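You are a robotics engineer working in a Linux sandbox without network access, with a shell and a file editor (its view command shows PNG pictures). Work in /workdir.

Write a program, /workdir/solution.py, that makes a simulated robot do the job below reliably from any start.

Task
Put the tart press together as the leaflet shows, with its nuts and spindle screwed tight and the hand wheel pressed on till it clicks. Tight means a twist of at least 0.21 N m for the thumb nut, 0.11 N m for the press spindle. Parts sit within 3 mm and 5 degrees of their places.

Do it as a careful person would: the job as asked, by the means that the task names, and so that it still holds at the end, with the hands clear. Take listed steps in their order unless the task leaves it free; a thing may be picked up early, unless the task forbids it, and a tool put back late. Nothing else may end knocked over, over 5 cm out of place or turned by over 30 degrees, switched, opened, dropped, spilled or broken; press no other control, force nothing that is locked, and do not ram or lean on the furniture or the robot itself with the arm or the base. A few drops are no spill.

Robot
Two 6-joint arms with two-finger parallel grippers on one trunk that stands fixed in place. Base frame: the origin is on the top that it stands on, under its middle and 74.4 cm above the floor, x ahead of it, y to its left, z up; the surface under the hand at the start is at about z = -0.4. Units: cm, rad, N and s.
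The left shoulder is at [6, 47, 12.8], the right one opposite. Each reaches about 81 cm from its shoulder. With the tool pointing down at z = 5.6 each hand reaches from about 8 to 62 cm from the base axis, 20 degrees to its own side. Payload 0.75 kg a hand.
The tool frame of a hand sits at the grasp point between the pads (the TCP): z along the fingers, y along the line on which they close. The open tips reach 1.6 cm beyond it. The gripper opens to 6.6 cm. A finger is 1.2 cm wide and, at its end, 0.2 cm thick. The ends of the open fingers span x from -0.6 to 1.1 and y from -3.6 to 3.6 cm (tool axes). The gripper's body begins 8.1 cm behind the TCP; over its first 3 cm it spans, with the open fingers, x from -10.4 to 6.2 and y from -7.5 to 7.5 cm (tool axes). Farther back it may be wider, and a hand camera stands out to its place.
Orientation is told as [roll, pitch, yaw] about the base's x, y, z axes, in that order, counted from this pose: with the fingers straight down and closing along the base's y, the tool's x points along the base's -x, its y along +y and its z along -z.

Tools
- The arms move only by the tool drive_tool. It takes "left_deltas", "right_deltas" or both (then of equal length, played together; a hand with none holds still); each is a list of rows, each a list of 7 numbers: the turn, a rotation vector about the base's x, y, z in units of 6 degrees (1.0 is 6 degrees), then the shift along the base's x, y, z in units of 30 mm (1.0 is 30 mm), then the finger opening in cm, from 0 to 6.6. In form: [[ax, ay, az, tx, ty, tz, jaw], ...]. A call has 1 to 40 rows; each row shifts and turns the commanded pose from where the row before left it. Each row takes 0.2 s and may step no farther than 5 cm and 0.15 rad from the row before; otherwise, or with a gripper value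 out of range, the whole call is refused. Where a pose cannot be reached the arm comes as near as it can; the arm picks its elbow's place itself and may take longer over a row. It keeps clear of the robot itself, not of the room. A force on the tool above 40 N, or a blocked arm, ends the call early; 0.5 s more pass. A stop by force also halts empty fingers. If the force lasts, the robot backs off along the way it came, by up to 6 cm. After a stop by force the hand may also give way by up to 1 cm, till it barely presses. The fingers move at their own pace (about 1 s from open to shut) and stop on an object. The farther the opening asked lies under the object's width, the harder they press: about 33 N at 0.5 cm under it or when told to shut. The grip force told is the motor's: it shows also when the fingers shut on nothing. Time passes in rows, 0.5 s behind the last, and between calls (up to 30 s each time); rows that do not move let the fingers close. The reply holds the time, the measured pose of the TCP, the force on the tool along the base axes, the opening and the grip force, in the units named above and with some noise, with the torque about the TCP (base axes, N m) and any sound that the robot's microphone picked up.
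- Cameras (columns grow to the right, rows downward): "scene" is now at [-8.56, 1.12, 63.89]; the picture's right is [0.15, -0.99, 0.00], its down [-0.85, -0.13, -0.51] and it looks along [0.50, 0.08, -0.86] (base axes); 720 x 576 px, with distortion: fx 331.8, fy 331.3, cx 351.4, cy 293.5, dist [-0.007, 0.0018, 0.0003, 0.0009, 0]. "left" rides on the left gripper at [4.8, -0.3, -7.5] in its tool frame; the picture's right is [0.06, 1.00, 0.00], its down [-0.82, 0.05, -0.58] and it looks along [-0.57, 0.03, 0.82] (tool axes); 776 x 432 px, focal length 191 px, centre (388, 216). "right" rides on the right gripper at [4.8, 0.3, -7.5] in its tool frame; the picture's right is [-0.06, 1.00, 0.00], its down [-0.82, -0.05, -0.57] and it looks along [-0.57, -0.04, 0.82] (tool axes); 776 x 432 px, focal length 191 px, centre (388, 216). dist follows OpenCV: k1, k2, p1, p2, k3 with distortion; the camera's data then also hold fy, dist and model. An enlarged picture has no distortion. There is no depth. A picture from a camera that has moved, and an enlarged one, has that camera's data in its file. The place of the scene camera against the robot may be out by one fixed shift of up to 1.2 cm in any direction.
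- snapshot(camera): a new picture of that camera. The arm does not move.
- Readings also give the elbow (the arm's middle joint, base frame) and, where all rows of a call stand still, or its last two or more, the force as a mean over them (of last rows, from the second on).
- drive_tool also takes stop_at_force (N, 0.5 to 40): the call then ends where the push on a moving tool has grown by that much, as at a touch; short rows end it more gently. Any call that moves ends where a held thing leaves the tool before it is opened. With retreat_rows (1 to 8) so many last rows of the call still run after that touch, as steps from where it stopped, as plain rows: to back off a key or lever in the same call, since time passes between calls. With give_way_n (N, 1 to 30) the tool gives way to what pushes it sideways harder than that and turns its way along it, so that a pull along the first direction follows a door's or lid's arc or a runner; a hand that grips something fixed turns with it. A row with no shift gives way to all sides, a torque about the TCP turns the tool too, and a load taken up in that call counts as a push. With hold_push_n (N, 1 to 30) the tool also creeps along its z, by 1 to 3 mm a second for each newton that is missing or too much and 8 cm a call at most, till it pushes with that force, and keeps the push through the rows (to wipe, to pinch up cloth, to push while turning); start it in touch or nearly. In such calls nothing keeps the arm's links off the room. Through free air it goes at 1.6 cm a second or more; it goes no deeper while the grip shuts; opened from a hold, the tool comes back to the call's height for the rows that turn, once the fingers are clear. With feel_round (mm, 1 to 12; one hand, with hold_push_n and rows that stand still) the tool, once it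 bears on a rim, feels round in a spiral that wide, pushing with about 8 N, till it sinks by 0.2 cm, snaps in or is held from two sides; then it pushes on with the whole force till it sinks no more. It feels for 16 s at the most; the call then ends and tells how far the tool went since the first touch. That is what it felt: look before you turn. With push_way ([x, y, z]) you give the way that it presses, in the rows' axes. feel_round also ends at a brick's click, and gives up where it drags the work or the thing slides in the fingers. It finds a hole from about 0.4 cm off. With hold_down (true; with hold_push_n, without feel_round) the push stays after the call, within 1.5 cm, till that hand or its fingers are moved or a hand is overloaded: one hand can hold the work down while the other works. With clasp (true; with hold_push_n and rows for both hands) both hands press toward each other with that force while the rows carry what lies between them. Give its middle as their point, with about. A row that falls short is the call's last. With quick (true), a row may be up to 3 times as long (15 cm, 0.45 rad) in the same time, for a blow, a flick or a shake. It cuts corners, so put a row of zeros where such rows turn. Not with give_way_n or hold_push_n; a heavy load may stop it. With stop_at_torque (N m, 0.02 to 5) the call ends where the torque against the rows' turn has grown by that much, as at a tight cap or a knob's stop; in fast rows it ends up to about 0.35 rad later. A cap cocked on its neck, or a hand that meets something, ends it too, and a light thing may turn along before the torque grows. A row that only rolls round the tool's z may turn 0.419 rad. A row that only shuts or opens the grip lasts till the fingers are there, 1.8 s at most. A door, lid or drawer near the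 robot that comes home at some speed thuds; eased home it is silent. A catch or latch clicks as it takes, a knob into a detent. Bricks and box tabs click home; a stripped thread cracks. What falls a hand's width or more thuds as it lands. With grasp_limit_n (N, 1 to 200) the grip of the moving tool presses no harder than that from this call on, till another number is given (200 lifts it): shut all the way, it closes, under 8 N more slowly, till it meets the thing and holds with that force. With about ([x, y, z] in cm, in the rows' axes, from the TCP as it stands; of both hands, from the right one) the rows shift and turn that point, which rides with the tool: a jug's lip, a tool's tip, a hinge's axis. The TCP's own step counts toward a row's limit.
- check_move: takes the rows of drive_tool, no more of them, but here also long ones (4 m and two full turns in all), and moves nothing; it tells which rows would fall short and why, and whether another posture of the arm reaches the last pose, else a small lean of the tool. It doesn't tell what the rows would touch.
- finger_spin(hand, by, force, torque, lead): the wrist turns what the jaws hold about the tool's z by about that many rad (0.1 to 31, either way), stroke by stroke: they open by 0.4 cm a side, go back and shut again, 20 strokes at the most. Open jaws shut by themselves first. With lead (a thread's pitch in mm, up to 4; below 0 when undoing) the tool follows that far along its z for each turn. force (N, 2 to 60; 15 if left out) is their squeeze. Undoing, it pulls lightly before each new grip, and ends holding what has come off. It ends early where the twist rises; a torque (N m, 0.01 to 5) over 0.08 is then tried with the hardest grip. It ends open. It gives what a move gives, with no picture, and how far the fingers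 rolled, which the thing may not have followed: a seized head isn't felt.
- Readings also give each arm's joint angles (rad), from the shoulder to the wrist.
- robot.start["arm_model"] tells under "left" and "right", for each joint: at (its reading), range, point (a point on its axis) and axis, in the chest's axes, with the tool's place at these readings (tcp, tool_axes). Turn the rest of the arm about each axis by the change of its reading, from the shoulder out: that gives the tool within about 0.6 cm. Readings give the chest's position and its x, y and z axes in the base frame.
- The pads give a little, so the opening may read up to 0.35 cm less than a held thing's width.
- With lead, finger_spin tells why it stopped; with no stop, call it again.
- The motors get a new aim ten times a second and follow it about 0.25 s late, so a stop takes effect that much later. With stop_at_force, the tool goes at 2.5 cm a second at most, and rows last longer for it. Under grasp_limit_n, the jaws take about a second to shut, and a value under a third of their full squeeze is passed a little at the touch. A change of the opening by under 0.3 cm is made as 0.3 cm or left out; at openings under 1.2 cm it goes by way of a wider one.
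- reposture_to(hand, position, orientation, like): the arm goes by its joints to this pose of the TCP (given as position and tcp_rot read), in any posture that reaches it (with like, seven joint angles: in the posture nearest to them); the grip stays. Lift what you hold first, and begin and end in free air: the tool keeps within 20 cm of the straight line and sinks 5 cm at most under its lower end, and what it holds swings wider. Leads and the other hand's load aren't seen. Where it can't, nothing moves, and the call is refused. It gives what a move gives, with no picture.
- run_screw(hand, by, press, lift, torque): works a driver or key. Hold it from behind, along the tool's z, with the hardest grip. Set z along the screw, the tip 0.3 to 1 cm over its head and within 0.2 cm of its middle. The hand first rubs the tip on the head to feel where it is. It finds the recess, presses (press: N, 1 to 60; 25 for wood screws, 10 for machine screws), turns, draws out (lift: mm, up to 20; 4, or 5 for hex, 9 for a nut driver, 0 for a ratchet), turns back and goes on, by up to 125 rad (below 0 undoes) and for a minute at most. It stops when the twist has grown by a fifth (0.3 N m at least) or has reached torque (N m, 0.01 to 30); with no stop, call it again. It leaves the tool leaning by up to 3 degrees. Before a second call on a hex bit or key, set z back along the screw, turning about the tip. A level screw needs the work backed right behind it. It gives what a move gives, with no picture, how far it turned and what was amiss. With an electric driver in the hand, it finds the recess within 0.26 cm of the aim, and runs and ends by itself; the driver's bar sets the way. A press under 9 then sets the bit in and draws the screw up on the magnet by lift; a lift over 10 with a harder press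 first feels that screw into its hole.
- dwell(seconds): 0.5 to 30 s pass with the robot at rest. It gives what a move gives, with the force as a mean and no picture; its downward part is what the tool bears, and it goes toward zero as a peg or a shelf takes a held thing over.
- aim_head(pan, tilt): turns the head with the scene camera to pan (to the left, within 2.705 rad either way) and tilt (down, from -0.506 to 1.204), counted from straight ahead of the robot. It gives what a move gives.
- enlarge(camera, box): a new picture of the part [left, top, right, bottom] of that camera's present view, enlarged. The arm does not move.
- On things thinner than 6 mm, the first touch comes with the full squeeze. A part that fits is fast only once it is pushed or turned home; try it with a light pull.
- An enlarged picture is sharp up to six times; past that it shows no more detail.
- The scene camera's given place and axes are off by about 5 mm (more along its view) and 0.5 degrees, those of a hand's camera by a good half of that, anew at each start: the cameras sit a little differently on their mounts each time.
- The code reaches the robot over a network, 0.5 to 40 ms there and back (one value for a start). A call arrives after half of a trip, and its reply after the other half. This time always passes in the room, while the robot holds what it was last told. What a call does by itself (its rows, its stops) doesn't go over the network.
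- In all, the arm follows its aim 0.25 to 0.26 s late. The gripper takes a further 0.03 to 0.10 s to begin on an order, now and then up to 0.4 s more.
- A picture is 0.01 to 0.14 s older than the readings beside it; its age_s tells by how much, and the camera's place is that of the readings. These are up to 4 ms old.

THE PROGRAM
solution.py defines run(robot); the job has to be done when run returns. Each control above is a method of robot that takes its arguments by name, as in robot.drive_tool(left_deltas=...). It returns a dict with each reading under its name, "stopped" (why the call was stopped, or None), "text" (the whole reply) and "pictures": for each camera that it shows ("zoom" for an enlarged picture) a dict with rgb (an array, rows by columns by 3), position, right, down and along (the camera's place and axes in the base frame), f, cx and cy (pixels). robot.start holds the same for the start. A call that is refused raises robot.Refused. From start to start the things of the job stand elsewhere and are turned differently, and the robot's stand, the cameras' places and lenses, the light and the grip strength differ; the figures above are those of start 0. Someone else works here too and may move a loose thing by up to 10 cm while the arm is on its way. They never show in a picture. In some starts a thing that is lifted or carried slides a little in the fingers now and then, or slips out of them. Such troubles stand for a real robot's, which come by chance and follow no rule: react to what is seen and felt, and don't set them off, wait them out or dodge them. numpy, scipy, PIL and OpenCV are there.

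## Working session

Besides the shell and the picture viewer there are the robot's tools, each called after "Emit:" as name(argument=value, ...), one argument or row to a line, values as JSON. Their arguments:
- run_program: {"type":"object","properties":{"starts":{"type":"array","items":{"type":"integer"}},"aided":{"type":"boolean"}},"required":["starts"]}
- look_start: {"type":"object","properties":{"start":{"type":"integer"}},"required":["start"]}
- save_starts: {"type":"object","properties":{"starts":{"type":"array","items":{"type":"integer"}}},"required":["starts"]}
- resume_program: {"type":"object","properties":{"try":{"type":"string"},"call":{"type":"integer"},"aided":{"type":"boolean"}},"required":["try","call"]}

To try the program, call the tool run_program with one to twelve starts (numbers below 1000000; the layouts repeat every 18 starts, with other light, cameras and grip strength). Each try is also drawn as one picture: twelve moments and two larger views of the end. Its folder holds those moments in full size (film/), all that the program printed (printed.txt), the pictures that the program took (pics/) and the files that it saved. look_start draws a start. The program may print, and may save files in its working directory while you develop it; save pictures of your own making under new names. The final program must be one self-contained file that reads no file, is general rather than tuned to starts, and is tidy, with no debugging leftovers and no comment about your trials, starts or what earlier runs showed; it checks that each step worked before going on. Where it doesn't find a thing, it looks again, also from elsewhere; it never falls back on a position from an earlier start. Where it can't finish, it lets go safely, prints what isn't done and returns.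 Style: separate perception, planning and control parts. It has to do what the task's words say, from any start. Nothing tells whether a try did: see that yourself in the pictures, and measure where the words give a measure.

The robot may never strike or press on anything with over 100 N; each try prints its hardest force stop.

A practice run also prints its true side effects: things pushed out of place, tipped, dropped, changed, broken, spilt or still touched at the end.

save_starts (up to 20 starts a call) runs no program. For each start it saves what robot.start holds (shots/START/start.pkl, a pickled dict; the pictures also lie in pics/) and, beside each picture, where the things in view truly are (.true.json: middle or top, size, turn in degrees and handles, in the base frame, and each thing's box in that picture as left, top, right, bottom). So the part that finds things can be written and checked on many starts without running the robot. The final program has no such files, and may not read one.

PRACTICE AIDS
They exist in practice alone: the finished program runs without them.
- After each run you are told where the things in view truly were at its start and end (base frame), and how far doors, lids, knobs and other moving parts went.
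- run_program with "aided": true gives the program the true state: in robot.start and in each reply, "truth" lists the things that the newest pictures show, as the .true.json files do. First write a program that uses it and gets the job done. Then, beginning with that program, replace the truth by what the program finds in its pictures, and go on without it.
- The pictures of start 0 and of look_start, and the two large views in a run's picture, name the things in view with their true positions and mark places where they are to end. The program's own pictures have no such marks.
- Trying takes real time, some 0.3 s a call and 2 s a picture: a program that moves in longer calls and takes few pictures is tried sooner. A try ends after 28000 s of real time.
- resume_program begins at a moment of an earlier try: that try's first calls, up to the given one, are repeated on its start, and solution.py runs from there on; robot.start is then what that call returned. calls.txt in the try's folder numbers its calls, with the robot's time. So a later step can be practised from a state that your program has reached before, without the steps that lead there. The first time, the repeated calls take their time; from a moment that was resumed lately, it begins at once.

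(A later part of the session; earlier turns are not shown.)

```bash
cd /workdir && cat src/d_arm.py src/h_plan.py
```

```text
def about_y(angle):
    c, s = np.cos(angle), np.sin(angle)
    return np.array([[c, 0, s], [0, 1, 0], [-s, 0, c]])


def about_z(angle):
    c, s = np.cos(angle), np.sin(angle)
    return np.array([[c, -s, 0], [s, c, 0], [0, 0, 1]])


class Arm:
    """The kinematics of one arm.  Both arms count their six angles the same way."""

    def __init__(self, start, hand):
        self.hand, model = hand, start["arm_model"][hand]
        points = np.array(model["point"]) + start["chest position"]
        self.shoulder = points[1]
        upper, fore = points[3] - points[1], points[5] - points[3]
        self.upper, self.fore = np.linalg.norm(upper), np.linalg.norm(fore)
        self.tool = np.linalg.norm(np.array(model["tcp"]) - model["point"][5])
        self.kink = model["at"][3] - angle_between(upper, fore)
        self.limits = np.array(model["range"])[[0, 1, 3, 4, 5, 6]]

    def links(self, angles):
        """The tool's pose, and a point on each joint's axis with that axis."""
        waist = about_z(angles[0])
        forearm = waist @ about_y(angles[1] + angles[2]) @ about_z(angles[3])
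        tool = forearm @ about_y(angles[4]) @ about_z(angles[5])
        elbow = self.shoulder + self.upper * waist @ about_y(angles[1] + self.kink)[:, 2]
        wrist = elbow + self.fore * forearm[:, 2]
        points = np.array([self.shoulder, self.shoulder, elbow, wrist, wrist, wrist])
        axes = np.array([UP, waist[:, 1], waist[:, 1], forearm[:, 2], forearm[:, 1], tool[:, 2]])
        return pose(wrist + self.tool * tool[:, 2], tool), points, axes

    def forward(self, angles):
        return self.links(angles)[0]

    def jacobian(self, angles):
        tool, points, axes = self.links(angles)
        return np.vstack([np.cross(axes, tool[:3, 3] - points).T, axes.T])

    def solve(self, tool):
        """The angles for a pose of the tool, elbow up and wrist bent; None beyond reach."""
        wrist = tool[:3, 3] - self.tool * tool[:3, 2] - self.shoulder
        cosine = (wrist @ wrist - self.upper ** 2 - self.fore ** 2) / (2 * self.upper * self.fore)
        if abs(cosine) >= 1:
            return None
        bend, waist = np.arccos(cosine), np.arctan2(wrist[1], wrist[0])
        lean = (np.arctan2(np.hypot(wrist[0], wrist[1]), wrist[2])
                - np.arctan2(self.fore * np.sin(bend), self.upper + self.fore * cosine))
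        rest = (about_z(waist) @ about_y(lean + bend)).T @ tool[:3, :3]
        return np.array([waist, lean - self.kink, bend + self.kink, np.arctan2(rest[1, 2], rest[0, 2]),
                         np.arccos(np.clip(rest[2, 2], -1, 1)), np.arctan2(rest[2, 1], -rest[2, 0])])

    def read(self, reply):
        """The angles that agree best with the rounded readings of both the joints and the tool."""
        angles = np.delete(reply[self.hand + "_joint angles"], 2) * ((-1, 1, 1, -1, 1, -1) if self.hand == "left" else 1)
        told, tool = read_tool(reply, self.hand), self.forward(angles)
        weights = np.array([0.08, 0.08, 0.08, 0.8, 0.8, 0.8])
        miss = np.r_[(told - tool)[:3, 3], rotation_vector(told[:3, :3] @ tool[:3, :3].T)] * weights
        slopes = self.jacobian(angles) * weights[:, None]
        return angles + np.linalg.solve(slopes.T @ slopes + np.eye(6), miss @ slopes)


class TrueArm:
    """An arm whose foot, joints and tool are off by known errors.  Angles are those that the motors tell."""

    def __init__(self, arm, foot, joint_errors, wobble):
        self.arm, self.foot, self.joint_errors, self.wobble = arm, foot, joint_errors, wobble
        self.shoulder = carried(foot, arm.shoulder)

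    def forward(self, angles):
        return self.foot @ self.arm.forward(angles + self.joint_errors(angles)) @ self.wobble

    def joints(self, angles):
        return carried(self.foot, self.arm.links(angles + self.joint_errors(angles))[1])

    def solve(self, tool):
        true = self.arm.solve(inverse(self.foot) @ tool @ inverse(self.wobble))
        return None if true is None else true - self.joint_errors(true - self.joint_errors(true))


def read_tool(reply, hand):
    """The tool's pose as the motors tell it."""
    return pose(reply[hand + "_position"], Rotation.from_euler("xyz", reply[hand + "_tcp_rot"]).as_matrix() @ FINGERS_DOWN)


# ======================================================================
# Planning
# ======================================================================

# A thing's place; from what height above it the thing comes straight down; how far above it the fingers let go.
Goal = collections.namedtuple("Goal", "pose rise gap")
Choice = collections.namedtuple("Choice", "cost hand tool")
NO_CHOICE = Choice(np.inf, None, None)
PICK_RISE = 3.5
JOINT_LEVERS = np.array([45, 45, 35, 20, 20, 10])


def cheapest(choices):
    return min(choices, key=lambda choice: choice.cost, default=NO_CHOICE)


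def box_points(low, high, spacing):
    return np.array(list(itertools.product(*[np.linspace(a, b, 2 + int((b - a) / spacing)) for a, b in zip(low, high)])))


def box_gaps(beyond):
    """Signed distances from a box, given how far points lie beyond its sides."""
    return np.linalg.norm(np.maximum(beyond, 0), axis=-1) + np.minimum(beyond.max(-1), 0)


def body_gap(points):
    boxes = np.array(BODY_BOXES)[:, :, None]
    return box_gaps(np.maximum(boxes[:, 0] - points, points - boxes[:, 1])).min(initial=np.inf)


def finger_gap(points, narrowest, widest):
    x, y, z = points.T
    back, front, inner, outer = (np.interp(-z, -FINGER_SECTIONS[:, 0], column) for column in FINGER_SECTIONS.T[1:])
    beyond = [np.maximum(back - x, x - front), np.maximum(narrowest / 2 + inner - abs(y), abs(y) - widest / 2 - outer),
              np.maximum(z - FINGER_SECTIONS[0, 0], FINGER_SECTIONS[-1, 0] - z)]
    return box_gaps(np.stack(beyond, 1)).min(initial=np.inf)


class Room:
    """What one arm has to keep clear of, and the ways that it can take."""

    HULL = np.concatenate([box_points(*box, 4.0) for box in BODY_BOXES])
    TRUNK = np.concatenate([box_points(*box, 1.5) for box in TRUNK_BOXES])
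    PEDESTAL = Lathe([(7.0, 0), (7.0, 9), (5.5, 16), (0, 16)]).skin(1.5)
    LEAST_BEND = 0.3

    def __init__(self, world, heights, hand, ignored=()):
        self.hand, self.arm, self.heights = hand, world.kinematics(hand), heights
        self.points = np.concatenate(
            [carried(world.pose(thing), thing.shape.skin) for thing in world.known()
             if thing not in ignored and thing.holder not in HANDS]
            + [self.TRUNK] + [self.PEDESTAL + arm.shoulder * (1, 1, 0) for arm in world.arms.values()])
        self.tree = cKDTree(self.points)
        self.wide_heights = cv2.dilate(heights, disc(3))
        self.limits = world.arms[hand].limits + (0.06, -0.06)
        self.limits[2, 0], self.limits[4, 0] = world.arms[hand].kink + self.LEAST_BEND, 0.3
        self.limits[3] = (-2.2, 2.2)

    def solve(self, tool, margin=0.0):
        angles = self.arm.solve(tool)
        if angles is not None and within(angles, self.limits[:, 0] + margin, self.limits[:, 1] - margin):
            return angles
        return None

    def hand_gap(self, tool, narrowest, widest):
        points = carried(inverse(tool), self.points)
        points = points[within(points, (-14, -10, -19), (9, 10, 4))]
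        hull, tips = carried(tool, self.HULL), carried(tool, np.concatenate(finger_pieces(widest)))
        return min(body_gap(points) - 0.2, finger_gap(points, narrowest, widest),
                   (hull[:, 2] - self.heights[map_index(hull)]).min() - 0.6,
                   (tips[:, 2] - self.heights[map_index(tips)]).min() * 10, 2.0)

    def arm_gap(self, angles):
        shoulder, _, elbow, wrist = self.arm.joints(angles)[:4]
        line = np.concatenate([np.linspace((shoulder + elbow) / 2, elbow, 5), np.linspace(elbow, wrist, 11)])
        return min(self.tree.query(line, distance_upper_bound=8)[0].min() - 3.8,
                   (line[:, 2] - self.wide_heights[map_index(line)]).min() - 3.5,
                   body_gap(carried(inverse(self.arm.forward(angles)), line[:-3])) - 2.6, 2.0)

    def load_gap(self, frame, shape):
        points = carried(frame, shape.skin[::4])
        return min(self.tree.query(points, distance_upper_bound=3)[0].min() - 0.3,
                   (points[:, 2] - self.heights[map_index(points)]).min())

    def cost(self, tool, rise, narrowest, widest):
        """How awkward it is to come straight down to a pose of the tool; infinite if that cannot be done."""
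        ends = [self.solve(tool, 0.04), self.solve(raised(tool, rise), 0.02)]
        if ends[0] is None or ends[1] is None or np.abs(ends[0] - ends[1]).max() > 1.2:
            return np.inf
        gap = self.hand_gap(tool, narrowest, widest)
        if gap < 0.08 or min(self.arm_gap(angles) for angles in ends) < 0.3:
            return np.inf
        margins = np.minimum(np.min(ends, 0) - self.limits[:, 0], self.limits[:, 1] - np.max(ends, 0))
        return (0.3 / max(self.hand_gap(raised(tool, 1.0), narrowest, widest), 0.08) + 0.02 / gap
                + (0.05 / (margins + 0.03)).sum() + 2.0 * max(0.45 - (np.min(ends, 0) - self.limits[:, 0])[2], 0)
                + 0.1 * abs(ends[0][3]) + 0.03 * abs(ends[0][5]))

    def line(self, start, end):
        """Angles along a straight line between two poses of the tool, as far as it can be followed."""
        twist = twist_between(start, end)
        count = 1 + int(np.linalg.norm(twist * (1, 1, 1, 20, 20, 20)))
        steps = (self.solve(nudged(start, twist * (i + 1) / count), -0.05) for i in range(count))
        return list(itertools.takewhile(lambda angles: angles is not None, steps))

    def posture(self, bearing, reach, height, yaw=0.0, tilt=0.0):
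        """A pose of the tool, told from the shoulder."""
        place = self.arm.shoulder * (1, 1, 0) + about_z(bearing) @ (reach, 0, height)
        return pose(place, about_z(bearing) @ about_y(-tilt) @ about_z(yaw) @ FINGERS_DOWN)

    def route(self, start, end, opening, load=None):
        """A free way between two sets of angles, as the corners of straight lines in the joints."""
        def gap_at(angles):
            tool = self.arm.forward(angles)
            return min(self.hand_gap(tool, opening, opening), self.arm_gap(angles) + 1.0,
                       self.load_gap(tool @ load.local, load.shape) if load else np.inf)

        def ways_out(angles):
            tool = self.arm.forward(angles)
            reach = flat_distance(tool[:3, 3], self.arm.shoulder)
            lifts = [self.solve(raised(tool, height - tool[2, 3])) for height in (14, 22, 29) if height > tool[2, 3] + 1]
            hubs = [self.solve(self.posture(angles[0], hub, height))
                    for hub, height in ((np.clip(reach - 4, 22, 48), 24), (np.clip(reach - 8, 26, 42), 32), (24, 24))]
            lifts = [lift for lift in lifts if lift is not None and np.abs(lift - angles).max() < 2]
            hubs = [np.r_[hub[:5], roll] for hub in hubs if hub is not None for roll in (angles[5], 0)]
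            return ([[angles]] + [[angles, stop] for stop in lifts + hubs]
                    + [[angles, lift, hub] for lift in lifts[-2:] for hub in hubs])

        @functools.lru_cache(maxsize=None)
        def is_free(a, b):
            steps = np.linspace(a, b, 3 + int(np.linalg.norm(np.subtract(a, b) * JOINT_LEVERS) / 2))
            for i in sorted(range(len(steps)), key=lambda i: i % 4):
                needed = min([1.5] + [gap - 0.1 + 0.15 * np.linalg.norm((steps[i] - at) * JOINT_LEVERS)
                                      for at, gap in end_gaps])
                if gap_at(steps[i]) < needed:
                    return False
            return True

        end_gaps = [(angles, gap_at(angles)) for angles in (start, end)]
        routes = [np.array(out + back[::-1]) for out, back in itertools.product(ways_out(start), ways_out(end))]
        for corners in sorted(routes, key=lambda way: np.linalg.norm(np.diff(way, axis=0) * JOINT_LEVERS, axis=1).sum()):
            if all(is_free(tuple(a), tuple(b)) for a, b in zip(corners, corners[1:])):
                return list(corners[1:])
        return None


def openings(kind):
    """The opening of the fingers on a part, and as they come and go."""
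    return GRIPS[kind].width, min(GRIPS[kind].width + 1.3, 6.6)


def spins(shape, frame, step):
    """The turns about its own axis after which a thing offers the same sides to level fingers."""
    if not shape.round:
        return np.array([0, np.pi])
    if abs(frame[2, 2]) < 0.9:
        return np.arctan2(frame[2, 1], frame[2, 0]) + np.array([0, np.pi])
    return np.arange(0, 2 * np.pi, step)


def grasp(kind, frame, tilt, along=0.0):
    """The tool's pose that grips a thing across its y axis, leaning by tilt about that axis."""
    grip = GRIPS[kind]
    pad = np.array([0.0 if kind in SCREWED and tilt == 0 else 0.25, 0, FINGER_SECTIONS[0, 0] - grip.depth])
    tool = frame @ pose((along, 0, grip.height), about_y(tilt) @ FINGERS_DOWN) @ pose(-pad)
    return raised(tool, max(0.0, 0.18 - carried(tool, np.concatenate(finger_pieces(grip.width)))[:, 2].min()))


class Planner:
    """Chooses hands, grasps and stopovers that bring one thing to its goal."""

    FAIR_COST = 2.9

    def __init__(self, world, terrain, thing):
        self.thing, self.heights, self.bare = thing, *terrain
        self.rooms = {hand: Room(world, self.heights, hand, [thing]) for hand in HANDS}

    def taking(self, hand, frame, tilt, along=0.0):
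        kind, shape = self.thing.kind, self.thing.shape
        tools = [grasp(kind, frame @ upright((0, 0, 0), spin), tilt, along) for spin in spins(shape, frame, 0.17)]
        return cheapest(Choice(self.rooms[hand].cost(tool, PICK_RISE, *openings(kind)), hand, tool) for tool in tools)

    def placing(self, hand, held, goal):
        """The best pose of the tool in which to let go of the thing, held as it is."""
        tools = [raised(goal.pose, goal.gap) @ upright((0, 0, 0), spin) @ inverse(held)
                 for spin in spins(self.thing.shape, np.eye(4), 0.085)]
        return cheapest(Choice(self.rooms[hand].cost(tool, goal.rise - goal.gap, *openings(self.thing.kind)), hand, tool)
                        for tool in tools if abs(tool[2, 1]) < 0.3)

    def direct(self, frame, goal, most_tilt, hands=HANDS):
        """The best grasp with which the thing goes from a pose to its goal in one move."""
        best = NO_CHOICE
        for tilt, hand in itertools.product(np.radians([0, 12, -12, 24, -24, 36, -36, 45, -45, 54, -54]), hands):
            if abs(tilt) > most_tilt or 3 * abs(tilt) + 1 > best.cost:
                break
            taking = self.taking(hand, frame, tilt)
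            if taking.cost < best.cost:
                cost = taking.cost + self.placing(hand, inverse(taking.tool) @ frame, goal).cost + 3 * abs(tilt)
                best = cheapest([best, taking._replace(cost=cost)])
        return best

    def spots(self, hand, goal):
        """Free places on the table, first those that lie well for this hand and for the one nearest to the goal."""
        shoulders = [self.rooms[hand].arm.shoulder,
                     min((room.arm.shoulder for room in self.rooms.values()),
                         key=lambda shoulder: flat_distance(shoulder, goal.pose[:3, 3]))]
        free = self.bare.copy()
        free[map_index(self.rooms[hand].points)] = False
        space = cv2.distanceTransform(free.astype(np.uint8), cv2.DIST_L2, 5)
        costs = -2.0 * np.minimum(space, self.thing.shape.radius + 5)
        for shoulder in shoulders:
            costs += np.maximum(np.abs(np.linalg.norm((MAP_CELLS - shoulder)[..., :2], axis=2) - 40) - 7, 0)
        costs[space < min(self.thing.shape.radius, 4) + 2.5] = np.inf
        for _ in range(14):
            best = np.unravel_index(np.argmin(costs), MAP_SIZE)
            if np.isfinite(costs[best]):
                yield MAP_CELLS[best]
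                costs[np.linalg.norm(MAP_CELLS - MAP_CELLS[best], axis=2) < 6] = np.inf

    def stopover(self, hand, held, goal, most_tilt, rest=np.eye(4)):
        """A place on the table where a held thing can be put down and, if upright, taken on to its goal."""
        shape, room = self.thing.shape, self.rooms[hand]
        standing = rest[2, 2] > 0.99
        yaws = [0.0] if shape.round and standing else np.arange(0, np.pi * (2 - standing), np.pi / 6)
        for spot, yaw in itertools.product(self.spots(hand, goal), yaws):
            stop = Goal(upright(spot, yaw) @ rest, PICK_RISE, 0.0)
            skin = carried(stop.pose, shape.skin)
            if (self.bare[map_index(skin)].all() and room.tree.query(skin, distance_upper_bound=2)[0].min() > 1.5
                    and self.placing(hand, held, stop._replace(gap=0.2)).cost < np.inf
                    and (not standing or most_tilt is None or self.direct(stop.pose, goal, most_tilt).cost < np.inf)):
                return stop
        return None

    def indirect(self, frame, goal, most_tilt):
        """A grasp and a stopover that bring the thing nearer to its goal, or nearer to upright."""
        shape = self.thing.shape
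        lean = angle_between(frame[:3, 2], UP)
        tilts = np.radians(np.arange(-180, 180, 9))
        alongs = (0.0,) if shape.round else (0.0, -2.0, 2.0, -4.0, 4.0)
        takings = [(choice.cost + 2 * max(abs(tilt), abs(abs(tilt) - lean)) + 0.5 * abs(along), choice)
                   for tilt, along, hand in itertools.product(tilts[np.abs(np.abs(tilts) - lean) < 1.1], alongs, HANDS)
                   for choice in [self.taking(hand, frame, tilt, along)] if choice.cost < np.inf]
        takings = [choice for _, choice in sorted(takings, key=lambda entry: entry[0])]
        for rest in shape.rests:
            goal_lean = angle_between(rest[:3, 2], UP)
            fitting = [taking for taking in takings
                       if abs(angle_between(-taking.tool[:3, 2], frame[:3, 2]) - goal_lean) < 1.1]
            for taking in fitting[:6] if goal_lean < max(lean - 0.8, 0.1) else []:
                stop = self.stopover(taking.hand, inverse(taking.tool) @ frame, goal, most_tilt, rest)
                if stop:
                    return taking, stop
        return NO_CHOICE, None

    def first_grasp(self, frame, goal, most_tilt):
        """The grasp to begin with: for a single move, unless that is awkward and a stopover is to be had."""
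        choice = self.direct(frame, goal, most_tilt)
        if choice.cost > self.FAIR_COST:
            taking, stop = self.indirect(frame, goal, most_tilt)
            if stop and (choice.cost == np.inf or self.direct(stop.pose, goal, most_tilt).cost < choice.cost - 0.8):
                return taking
        if choice.cost == np.inf:
            raise Setback(f"no grasp suits the {self.thing.kind}")
        return choice

    def next_stop(self, hand, held, goal, most_tilt):
        """Where a held thing goes next: to its goal, or to a stopover."""
        tilt = angle_between(held[:3, 2], -UP)
        cost = self.placing(hand, held, goal._replace(gap=max(goal.gap, 0.2))).cost + 3 * tilt
        if tilt > most_tilt + 0.15:
            cost = np.inf
        if cost > self.FAIR_COST - 0.4:
            for rest in self.thing.shape.rests:
                stop = self.stopover(hand, held, goal, most_tilt, rest)
                if stop and (cost == np.inf or self.direct(stop.pose, goal, most_tilt).cost < cost - 0.4):
                    return stop
                if cost < np.inf:
                    break
        if cost == np.inf:
            raise Setback(f"there is no place for the {self.thing.kind} as it is held")
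        return goal
```

```bash
cd /workdir && cat src/e_picture.py src/f_world.py
```

```text
# ======================================================================
# Perception: pictures
# ======================================================================

class Picture:
    """A picture without distortion, and where its camera is said to be."""

    def __init__(self, camera, data):
        self.camera, self.rgb, self.focal = camera, np.asarray(data["rgb"], np.uint8), float(data["f"])
        self.centre = np.array([data["cx"], data["cy"]]) - 0.5
        self.size = np.array(self.rgb.shape[1::-1])
        u, _, v = np.linalg.svd(np.array([data["right"], data["down"], data["along"]]).T)
        self.stated = pose(data["position"], u @ v)
        self.covered = np.zeros(self.rgb.shape[:2], np.uint8)

    def tones(self):
        """The smoothed colours, with more contrast in the dark."""
        return cv2.GaussianBlur(np.sqrt(self.rgb.astype(np.float32) + 12) * 20, (0, 0), 0.7)

    def grain(self):
        steps = np.linalg.norm(self.tones[::5, 2::5][:, :self.size[0] // 5] - self.tones[::5, 1::5][:, :self.size[0] // 5],
                               axis=2)
        return max(float(np.median(steps)), 0.8)

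    def pixels(self, points):
        """Where points, given in the camera's axes, are in the picture."""
        return self.centre + self.focal * points[..., :2] / np.maximum(points[..., 2:], 0.3)

    def rays(self, pixels):
        flat = (np.asarray(pixels, float) - self.centre) / self.focal
        return np.concatenate([flat, np.ones_like(flat[..., :1])], -1)

    def cells(self, pixels):
        """Row and column of pixels, and whether these show the scene rather than the robot."""
        whole = np.rint(pixels).astype(np.int32)
        column, row = np.clip(whole[..., 0], 2, self.size[0] - 3), np.clip(whole[..., 1], 2, self.size[1] - 3)
        return row, column, (column == whole[..., 0]) & (row == whole[..., 1]) & (self.covered[row, column] == 0)

    def cover(self, corners, margin):
        """Marks a convex piece of the robot, given in the camera's axes."""
        if corners[:, 2].max() > 0.3:
            hull = cv2.convexHull(np.clip(self.pixels(corners), -2e4, 2e4).astype(np.int32))
            cv2.fillConvexPoly(self.covered, hull, 1)
            cv2.polylines(self.covered, [hull], True, 1, max(1, int(2 * margin * self.focal)))

    def edges_across(self, pixels, normals, reach, any_slant):
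        """The clearest edges along each normal: their offsets in pixels and their strengths from 0 to 1."""
        steps = np.arange(-reach - 1, reach + 1.1, 0.5)
        lines = pixels[:, None] + steps[:, None] * normals[:, None]
        aside = 1.3 * normals[:, None, ::-1] * (1, -1)
        left, middle, right = (cv2.remap(self.tones, (lines + side * aside).astype(np.float32), None, cv2.INTER_CUBIC,
                                         borderMode=cv2.BORDER_REPLICATE) for side in (-1, 0, 1))
        mean = (left + middle + right) / 3
        across = np.linalg.norm(mean[:, 2:] - mean[:, :-2], axis=2)
        along = np.linalg.norm(right - left, axis=2)[:, 2:-2] / 2.6
        before, peak, after = across[:, :-2], across[:, 1:-1], across[:, 2:]
        clear = np.maximum(peak / self.grain - 1.6, 0)
        slant = np.where(any_slant, 1.3, 0.55)[:, None]
        strengths = ((peak >= before) & (peak > after) & (along < slant * peak + self.grain)) * clear / (clear + 3)
        offsets = steps[2:-2] + 0.25 * (before - after) / np.minimum(before - 2 * peak + after, -1e-3)
        best = np.argsort(-strengths / (1 + (steps[2:-2] / reach) ** 2), axis=1)[:, :4]
        return np.take_along_axis(offsets, best, 1), np.take_along_axis(strengths, best, 1)

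    def edge_layers(self, slack):
        """For eight directions: how clear an edge of that direction lies within slack pixels."""
        best = np.zeros(self.rgb.shape[:2] + (3,), np.float32)
        for channel in cv2.split(self.tones):
            dx, dy = (cv2.Sobel(channel, -1, i, 1 - i, scale=0.125) for i in (1, 0))
            best += cv2.merge([dx * dx + dy * dy, dx * dx - dy * dy, 2 * dx * dy])
        slope = np.sqrt(best[..., 0])
        clear = np.maximum((slope - 0.8 * cv2.blur(slope, (7, 7))) / self.grain - 0.8, 0)
        strength = (255 * clear / (clear + 1.5)).astype(np.uint8)
        direction = (cv2.phase(best[..., 1].copy(), best[..., 2].copy()) * 4 / np.pi).astype(np.uint8) % 8
        return np.stack([cv2.blur(cv2.dilate(strength * ((direction == i) | (direction == (i - 1) % 8)), disc(slack)),
                                  (slack | 1, slack | 1)) for i in range(8)])


def disc(radius):
    return cv2.getStructuringElement(cv2.MORPH_ELLIPSE, (2 * radius + 1, 2 * radius + 1))


def joined(tiles):
    """The data of one picture, pieced together from enlargements of the same view."""
    focal = min(tile["f"] for tile in tiles)
    corners = np.array([(np.array(corner) - (tile["cx"], tile["cy"])) * focal / tile["f"]
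                        for tile in tiles for corner in ((0, 0), tile["rgb"].shape[1::-1])])
    centre = -corners.min(0)
    size = tuple(int(n) for n in corners.max(0) + centre)
    rgb = np.zeros(size[::-1] + (3,), np.uint8)
    for tile in tiles:
        scale = focal / tile["f"]
        shift = centre - 0.5 - scale * (np.array([tile["cx"], tile["cy"]]) - 0.5)
        cv2.warpAffine(np.asarray(tile["rgb"], np.uint8), np.c_[scale * np.eye(2), shift], size, rgb,
                       cv2.INTER_CUBIC, cv2.BORDER_TRANSPARENT)
    return dict(tiles[0], rgb=rgb, f=focal, cx=centre[0], cy=centre[1])


def layer_of(normals):
    return np.rint(np.arctan2(normals[..., 1], normals[..., 0]) * 8 / np.pi).astype(int) % 8


class Outline:
    """The edges of one body that a picture should show, and how they move when the body is nudged."""

    def __init__(self, picture, seen, edges):
        points = carried(seen, edges[:, :3])
        self.pixels = picture.pixels(points)
        tangents = unit(picture.pixels(carried(seen, edges[:, :3] + 0.01 * edges[:, 3:6])) - self.pixels)
        self.normals = tangents[:, ::-1] * (-1, 1)
        scale = picture.focal / points[:, 2]
        self.weights, self.rough = edges[:, 9], edges[:, 10] > 0
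        self.blur = np.sqrt(0.4 ** 2 + (edges[:, 10] ** 2 + 0.008 ** 2) * scale ** 2)
        lens = np.zeros((len(points), 2, 3))
        lens[:, 0, 0] = lens[:, 1, 1] = 1
        lens[:, :, 2] = -points[:, :2] / points[:, 2:]
        lens = scale[:, None, None] * lens @ seen[:3, :3]
        self.flow = np.concatenate([lens, np.cross(edges[:, None, :3], lens)], 2)
        slopes = np.einsum("ni,nij->nj", self.normals, self.flow)
        swelling = np.sign((slopes[:, :3] * edges[:, 6:9]).sum(1)) * (self.weights == 1) * self.blur
        self.slopes = np.column_stack([slopes, swelling])
        self.offsets = self.strengths = None

    def probe(self, picture, reach):
        self.offsets, self.strengths = picture.edges_across(self.pixels, self.normals,
                                                            int(reach + 2 * self.blur.max()), self.rough)

    def clearness(self, change):
        """How clear and how close the edges met after a change are, from 0 to 1."""
        misses = (self.offsets - (self.slopes @ change)[:, None]) / (self.blur[:, None] + 0.4)
        return float(np.average((self.strengths * np.exp(-misses ** 2 / 2)).max(1), weights=self.weights))

    def pull(self, change, doubt):
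        """After a change (twist and swelling): the normal equations of the fit, and the share of edges met."""
        misses = self.offsets - (self.slopes @ change)[:, None]
        variance = (1.5 * self.blur) ** 2 + doubt ** 2
        odds = self.strengths * np.exp(-misses ** 2 / (2 * variance[:, None]))
        odds /= odds.sum(1, keepdims=True) + 0.06
        weights = self.weights * min(1.0, 50 / self.weights.sum()) / (self.blur ** 2 + doubt ** 2)
        return (self.slopes.T * (weights * odds.sum(1)) @ self.slopes, self.slopes.T @ (weights * (odds * misses).sum(1)),
                float(np.average(odds.sum(1), weights=self.weights)))


# ======================================================================
# Perception: where things, hands and cameras truly are
# ======================================================================

class Linked:
    """A pose, and how its twist depends on the world's unknowns."""

    def __init__(self, frame, slopes):
        self.pose, self.slopes = frame, slopes

    def then(self, step):
        return Linked(self.pose @ step, adjoint(inverse(step)) @ self.slopes)

    def seen_from(self, other):
        step = inverse(other.pose) @ self.pose
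        return Linked(step, self.slopes - adjoint(inverse(step)) @ other.slopes)


class Thing:
    """A part of the kit.  Its holder is the table (None), a hand's name or the base; its place is where it is fitted."""

    def __init__(self, kind, slot):
        self.kind, self.shape, self.slot = kind, SHAPES[kind], slot
        self.holder, self.local, self.known, self.place = None, np.eye(4), False, None


class World:
    """One Kalman filter over the poses of all things and the errors of arms and cameras.

    Its axes are those of the base frame, but the table's top is at z = 0.
    """

    WOBBLE = np.array([0.05, 0.05, 0.05, 0.002, 0.002, 0.002])
    SEEN = 0.45

    def __init__(self, start):
        self.arms = {hand: Arm(start, hand) for hand in HANDS}
        self.angles = {hand: self.arms[hand].read(start) for hand in HANDS}
        self.openings = {hand: start[hand + "_grip_width"] for hand in HANDS}
        self.mounts = {hand: inverse(read_tool(start, hand)) @ Picture(hand, start["pictures"][hand]).stated
                       for hand in HANDS}
        spreads = {"stand": (0, 0, 0.8, 0, 0, 0), "head": (0.7, 0.7, 0.7, 0, 0, 0),
                   ("mount", "scene"): (0.4, 0.4, 0.7, 0.008, 0.008, 0.008)}
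        for hand in HANDS:
            spreads["foot", hand] = (0.3, 0.3, 0.3, 0.005, 0.005, 0)
            spreads["offsets", hand] = np.radians([1.0, 1.2, 1.2, 3.0, 2.0, 2.5])
            spreads["sag", hand] = np.radians([0.1, 0.6, 0.6, 0.5, 0.5, 0.1])
            spreads["wobble", hand] = self.WOBBLE
            spreads["mount", hand] = (0.18, 0.18, 0.28, 0.005, 0.005, 0.005)
        kinds = [kind for kind, count in COUNTS.items() for _ in range(count)]
        slots = [slice(6 * i, 6 * i + 6) for i in range(len(spreads) + len(kinds))]
        self.slots = dict(zip(spreads, slots))
        self.things = [Thing(kind, slot) for kind, slot in zip(kinds, slots[len(spreads):])]
        self.base, self.block = self.of_kind("base")[0], self.of_kind("block")[0]
        self.covariance = np.diag(np.r_[np.concatenate(list(spreads.values())), np.zeros(6 * len(kinds))] ** 2)
        self.mean = np.zeros(len(self.covariance))

    def of_kind(self, kind):
        return [thing for thing in self.things if thing.kind == kind]

    def known(self):
        return [thing for thing in self.things if thing.known]

    # ---- poses

    def _table(self):
        return Linked(np.eye(4), np.zeros((6, len(self.mean))))

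    def _erring(self, linked, slot):
        result = linked.then(nudged(np.eye(4), self.mean[slot]))
        result.slopes[:, slot] += np.eye(6)
        return result

    def _stand(self):
        return self._erring(self._table().then(pose(0.5 * UP)), self.slots["stand"])

    def _foot(self, hand):
        shoulder = self.arms[hand].shoulder
        return self._erring(self._stand().then(pose(shoulder)), self.slots["foot", hand]).then(pose(-shoulder))

    def _loads(self, hand, angles):
        """For each joint, a measure of the lever that gravity has on it."""
        tool, points, axes = self.arms[hand].links(angles)
        levers = (np.cross(UP, carried(tool, (0, 0, -10)) - points) * axes).sum(1) / (1, 40, 30, 10, 10, 1)
        return np.r_[angles[0], levers[1:5], angles[5]]

    def _joint_errors(self, hand, angles):
        return self.mean[self.slots["offsets", hand]] + self.mean[self.slots["sag", hand]] * self._loads(hand, angles)

    def _tool(self, hand, angles):
        true = angles + self._joint_errors(hand, angles)
        frame = self.arms[hand].forward(true)
        result = self._foot(hand).then(frame)
        slopes = (frame[:3, :3].T @ self.arms[hand].jacobian(true).reshape(2, 3, 6)).reshape(6, 6)
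        result.slopes[:, self.slots["offsets", hand]] += slopes
        result.slopes[:, self.slots["sag", hand]] += slopes * self._loads(hand, angles)
        return self._erring(result, self.slots["wobble", hand])

    def _camera(self, picture):
        if picture.camera == "scene":
            stated = self._erring(self._stand(), self.slots["head"]).then(picture.stated)
        else:
            stated = self._tool(picture.camera, self.angles[picture.camera]).then(self.mounts[picture.camera])
        return self._erring(stated, self.slots["mount", picture.camera])

    def _link(self, body):
        if body is None:
            return self._table()
        if body in HANDS:
            return self._tool(body, self.angles[body])
        return self._erring(self._link(body.holder).then(body.local), body.slot)

    def pose(self, body):
        """The pose of a thing, or of a hand's tool."""
        return self._link(body).pose

    def camera(self, picture):
        return self._camera(picture).pose

    def foot(self, hand):
        return self._foot(hand).pose

    def kinematics(self, hand):
        """The arm with its errors as they are now known."""
        return TrueArm(self.arms[hand], self.foot(hand), functools.partial(self._joint_errors, hand),
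                       nudged(np.eye(4), self.mean[self.slots["wobble", hand]]))

    def doubt(self, body, other=None):
        """The standard deviations of one body's twist as seen from another."""
        slopes = self._link(body).seen_from(self._link(other)).slopes
        return np.sqrt(np.maximum(np.diag(slopes @ self.covariance @ slopes.T), 0))

    # ---- events

    def arm_moved(self, hand, angles, opening):
        kept = np.exp(-np.abs(angles - self.angles[hand]).sum())
        slot = self.slots["wobble", hand]
        self.mean[slot] *= kept
        self.covariance[slot] *= kept
        self.covariance[:, slot] *= kept
        self.covariance[slot, slot] += np.diag(self.WOBBLE ** 2 * (1 - kept ** 2))
        self.angles[hand], self.openings[hand] = angles, opening

    def put(self, thing, holder, frame, spread):
        """Starts afresh on a thing that is believed to be at the given pose."""
        thing.local, thing.holder, thing.known = inverse(self.pose(holder)) @ frame, holder, True
        self.mean[thing.slot] = self.covariance[thing.slot] = self.covariance[:, thing.slot] = 0
        self.loosen(thing, spread)

    def forget(self, thing):
        thing.holder, thing.known, thing.place = None, False, None

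    def loosen(self, thing, spread):
        """Allows that a thing has shifted and turned by so much, in its holder's axes."""
        axes = np.kron(np.eye(2), thing.local[:3, :3])
        self.covariance[thing.slot, thing.slot] += axes.T @ np.diag(np.square(spread)) @ axes

    # ---- pictures

    def robot_pieces(self, hand):
        """The corners of convex pieces that enclose an arm."""
        tool = self.pose(hand)
        shoulder, _, elbow, wrist = self.kinematics(hand).joints(self.angles[hand])[:4]
        return ([carried(tool, box_corners(*box)) for box in BODY_BOXES]
                + [beam_corners(shoulder, elbow, 3.0), beam_corners(elbow, wrist, 3.5),
                   box_corners((-6.5, -6.5, -10), (6.5, 6.5, 3)) + shoulder])

    def cover_robot(self, picture):
        back = inverse(self.camera(picture))
        for box in TRUNK_BOXES:
            picture.cover(carried(back, box_corners(*box)), 0)
        for hand in HANDS:
            pieces = [carried(self.pose(hand), piece) for piece in finger_pieces(self.openings[hand])]
            for piece in pieces + (self.robot_pieces(hand) if hand != picture.camera else []):
                picture.cover(carried(back, piece), 0.012 if hand == picture.camera else 0.006)

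    def shown_edges(self, picture, shape, frame, but=None, most=300):
        """The edges of a shape at some pose that the picture can show, and their share of all that face it."""
        camera = self.camera(picture)
        seen = inverse(camera) @ frame
        eye, middle = inverse(seen)[:3, 3], carried(seen, shape.middle)
        leeway = picture.size / 2 + 2 * shape.bound * picture.focal / max(middle[2] - shape.bound, 0.1)
        if middle[2] < -shape.bound or (np.abs(picture.pixels(middle) - picture.size / 2) > leeway).any():
            return np.zeros((0, 11)), 0.0
        edges = shape.edges(eye, float(np.clip(5 * np.linalg.norm(middle) / picture.focal, 0.02 * shape.bound + 0.06, 1)))
        lifted = edges[:, :3] + 0.05 * edges[:, 6:9]
        facing = ~shape.hides(lifted, eye)
        edges, lifted = edges[facing], carried(frame, lifted[facing])
        points = carried(seen, edges[:, :3])
        shown = picture.cells(picture.pixels(points))[2] & (points[:, 2] > 2.5)
        for other in self.known():
            if other is not but and shown.any():
                back = inverse(self.pose(other))
                shown[shown] = ~other.shape.hides(carried(back, lifted[shown]), carried(back, camera[:3, 3]))
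        share = edges[shown, 9].sum() / max(edges[:, 9].sum(), 1)
        edges = edges[shown]
        return edges[np.linspace(0, len(edges) - 1, min(most, len(edges))).astype(int)], share

    def fit_fingers(self, picture):
        """Finds how a hand's camera sits from the fingers in its picture, which must not be covered yet."""
        hand = picture.camera
        return self._fit(picture, {hand: finger_edges(self.openings[hand])}, True)[hand]

    def fit(self, picture, things, search=True, most=10):
        """Corrects the estimate by a picture.  Tells for each thing in view what share of its edges was met."""
        shown = {thing: self.shown_edges(picture, thing.shape, self.pose(thing), thing)[0] for thing in things}
        ranked = sorted(shown, key=lambda thing: -shown[thing][:, 9].sum())[:most]
        shown = {thing: shown[thing] for thing in ranked if shown[thing][:, 9].sum() >= 8}
        return self._fit(picture, shown, search) if shown else {}

    def _fit(self, picture, shown, search):
        prior, bodies = self.mean.copy(), list(shown)
        parts = [slice(7 * i, 7 * i + 7) for i in range(len(bodies))]
        play = np.concatenate([[0.012] * 3 + [0.012 / (10 if body in HANDS else body.shape.bound)] * 3 + [0.6]
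                               for body in bodies]) ** 2
        own, met = np.zeros(len(play)), np.ones(len(bodies))
        rounds = [None] * search + [(4.0, 2.8, 2.0), (1.6, 1.1, 0.7, 0.4, 0.2), (0.3, 0.0, 0.0)]
        for doubts in rounds:
            camera = self._camera(picture)
            links = [self._link(body).seen_from(camera) for body in bodies]
            slopes = np.concatenate([np.pad(link.slopes, ((0, 1), (0, 0))) for link in links])
            gain = self.covariance @ slopes.T
            spread = slopes @ gain + np.diag(play)
            outlines = [Outline(picture, nudged(link.pose, own[part][:6]), shown[body])
                        for body, link, part in zip(bodies, links, parts)]
            now = slopes @ (self.mean - prior) + own
            drawn = now * (np.arange(len(now)) % 7 < 6)
            if doubts is None:
                pull = coarse_match(picture, outlines, spread)
            else:
                trusted = met >= self.SEEN * (doubts is rounds[-1])
                for outline in outlines:
                    outline.probe(picture, 2 * doubts[0] + 2)
                for doubt in doubts:
                    stiffness, force = np.zeros_like(spread), np.zeros(len(now))
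                    for i in np.flatnonzero(trusted):
                        part = parts[i]
                        stiffness[part, part], force[part], met[i] = outlines[i].pull((now - drawn)[part], doubt)
                    softness = np.linalg.inv(np.eye(len(now)) + stiffness @ spread)
                    pull = softness @ (force + stiffness @ now)
                    now = spread @ pull
            self.mean, own = prior + gain @ pull, play * pull
        self.covariance -= gain @ softness @ stiffness @ gain.T
        self.covariance = (self.covariance + self.covariance.T) / 2
        for thing in self.things:
            thing.local = nudged(thing.local, self.mean[thing.slot])
            self.mean[thing.slot] = 0
        return dict(zip(bodies, met))


def coarse_match(picture, outlines, spread):
    """Tries the three ways in which the outlines may be farthest off.  Gives the best as a pull on the spread."""
    values, vectors = np.linalg.eigh(spread)
    root = vectors * np.sqrt(values)
    flow = np.concatenate([outline.flow @ root[7 * i:7 * i + 6] for i, outline in enumerate(outlines)])
    _, sizes, ways = np.linalg.svd(flow.reshape(-1, len(root)) / np.sqrt(len(flow)), full_matrices=False)
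    if sizes[0] < 2.0:
        return np.zeros(len(root))
    step = max(2.0, np.cbrt(np.prod(6.4 * sizes[:3]) / 12000), sizes[0] / 10)
    counts = np.floor(3.2 * sizes[:3] / step)
    grid = np.array(list(itertools.product(*[np.arange(-n, n + 1) * step / size for n, size in zip(counts, sizes)])))
    grid = grid[np.linalg.norm(grid, axis=1) < 3.7]
    some = slice(None, None, 1 + len(flow) // 300)
    pixels, normals, weights = (np.concatenate([getattr(outline, name) for outline in outlines])[some]
                                for name in ("pixels", "normals", "weights"))
    moves = (flow[some] @ ways[:3].T).astype(np.float32)
    row, column, shown = picture.cells(pixels.astype(np.float32) + np.einsum("nij,gj->gni", moves, grid.astype(np.float32)))
    layers = picture.edge_layers(int(np.clip(max(0.8 * step, np.linalg.norm(sizes[3:])), 2, 7)))
    scores = np.where(shown, layers[layer_of(normals), row, column], 40) @ weights / weights.sum() / 255
    best = grid[np.argmax(scores - 0.006 * (grid ** 2).sum(1))]
    return vectors @ (best @ ways[:3] / np.sqrt(values))
```

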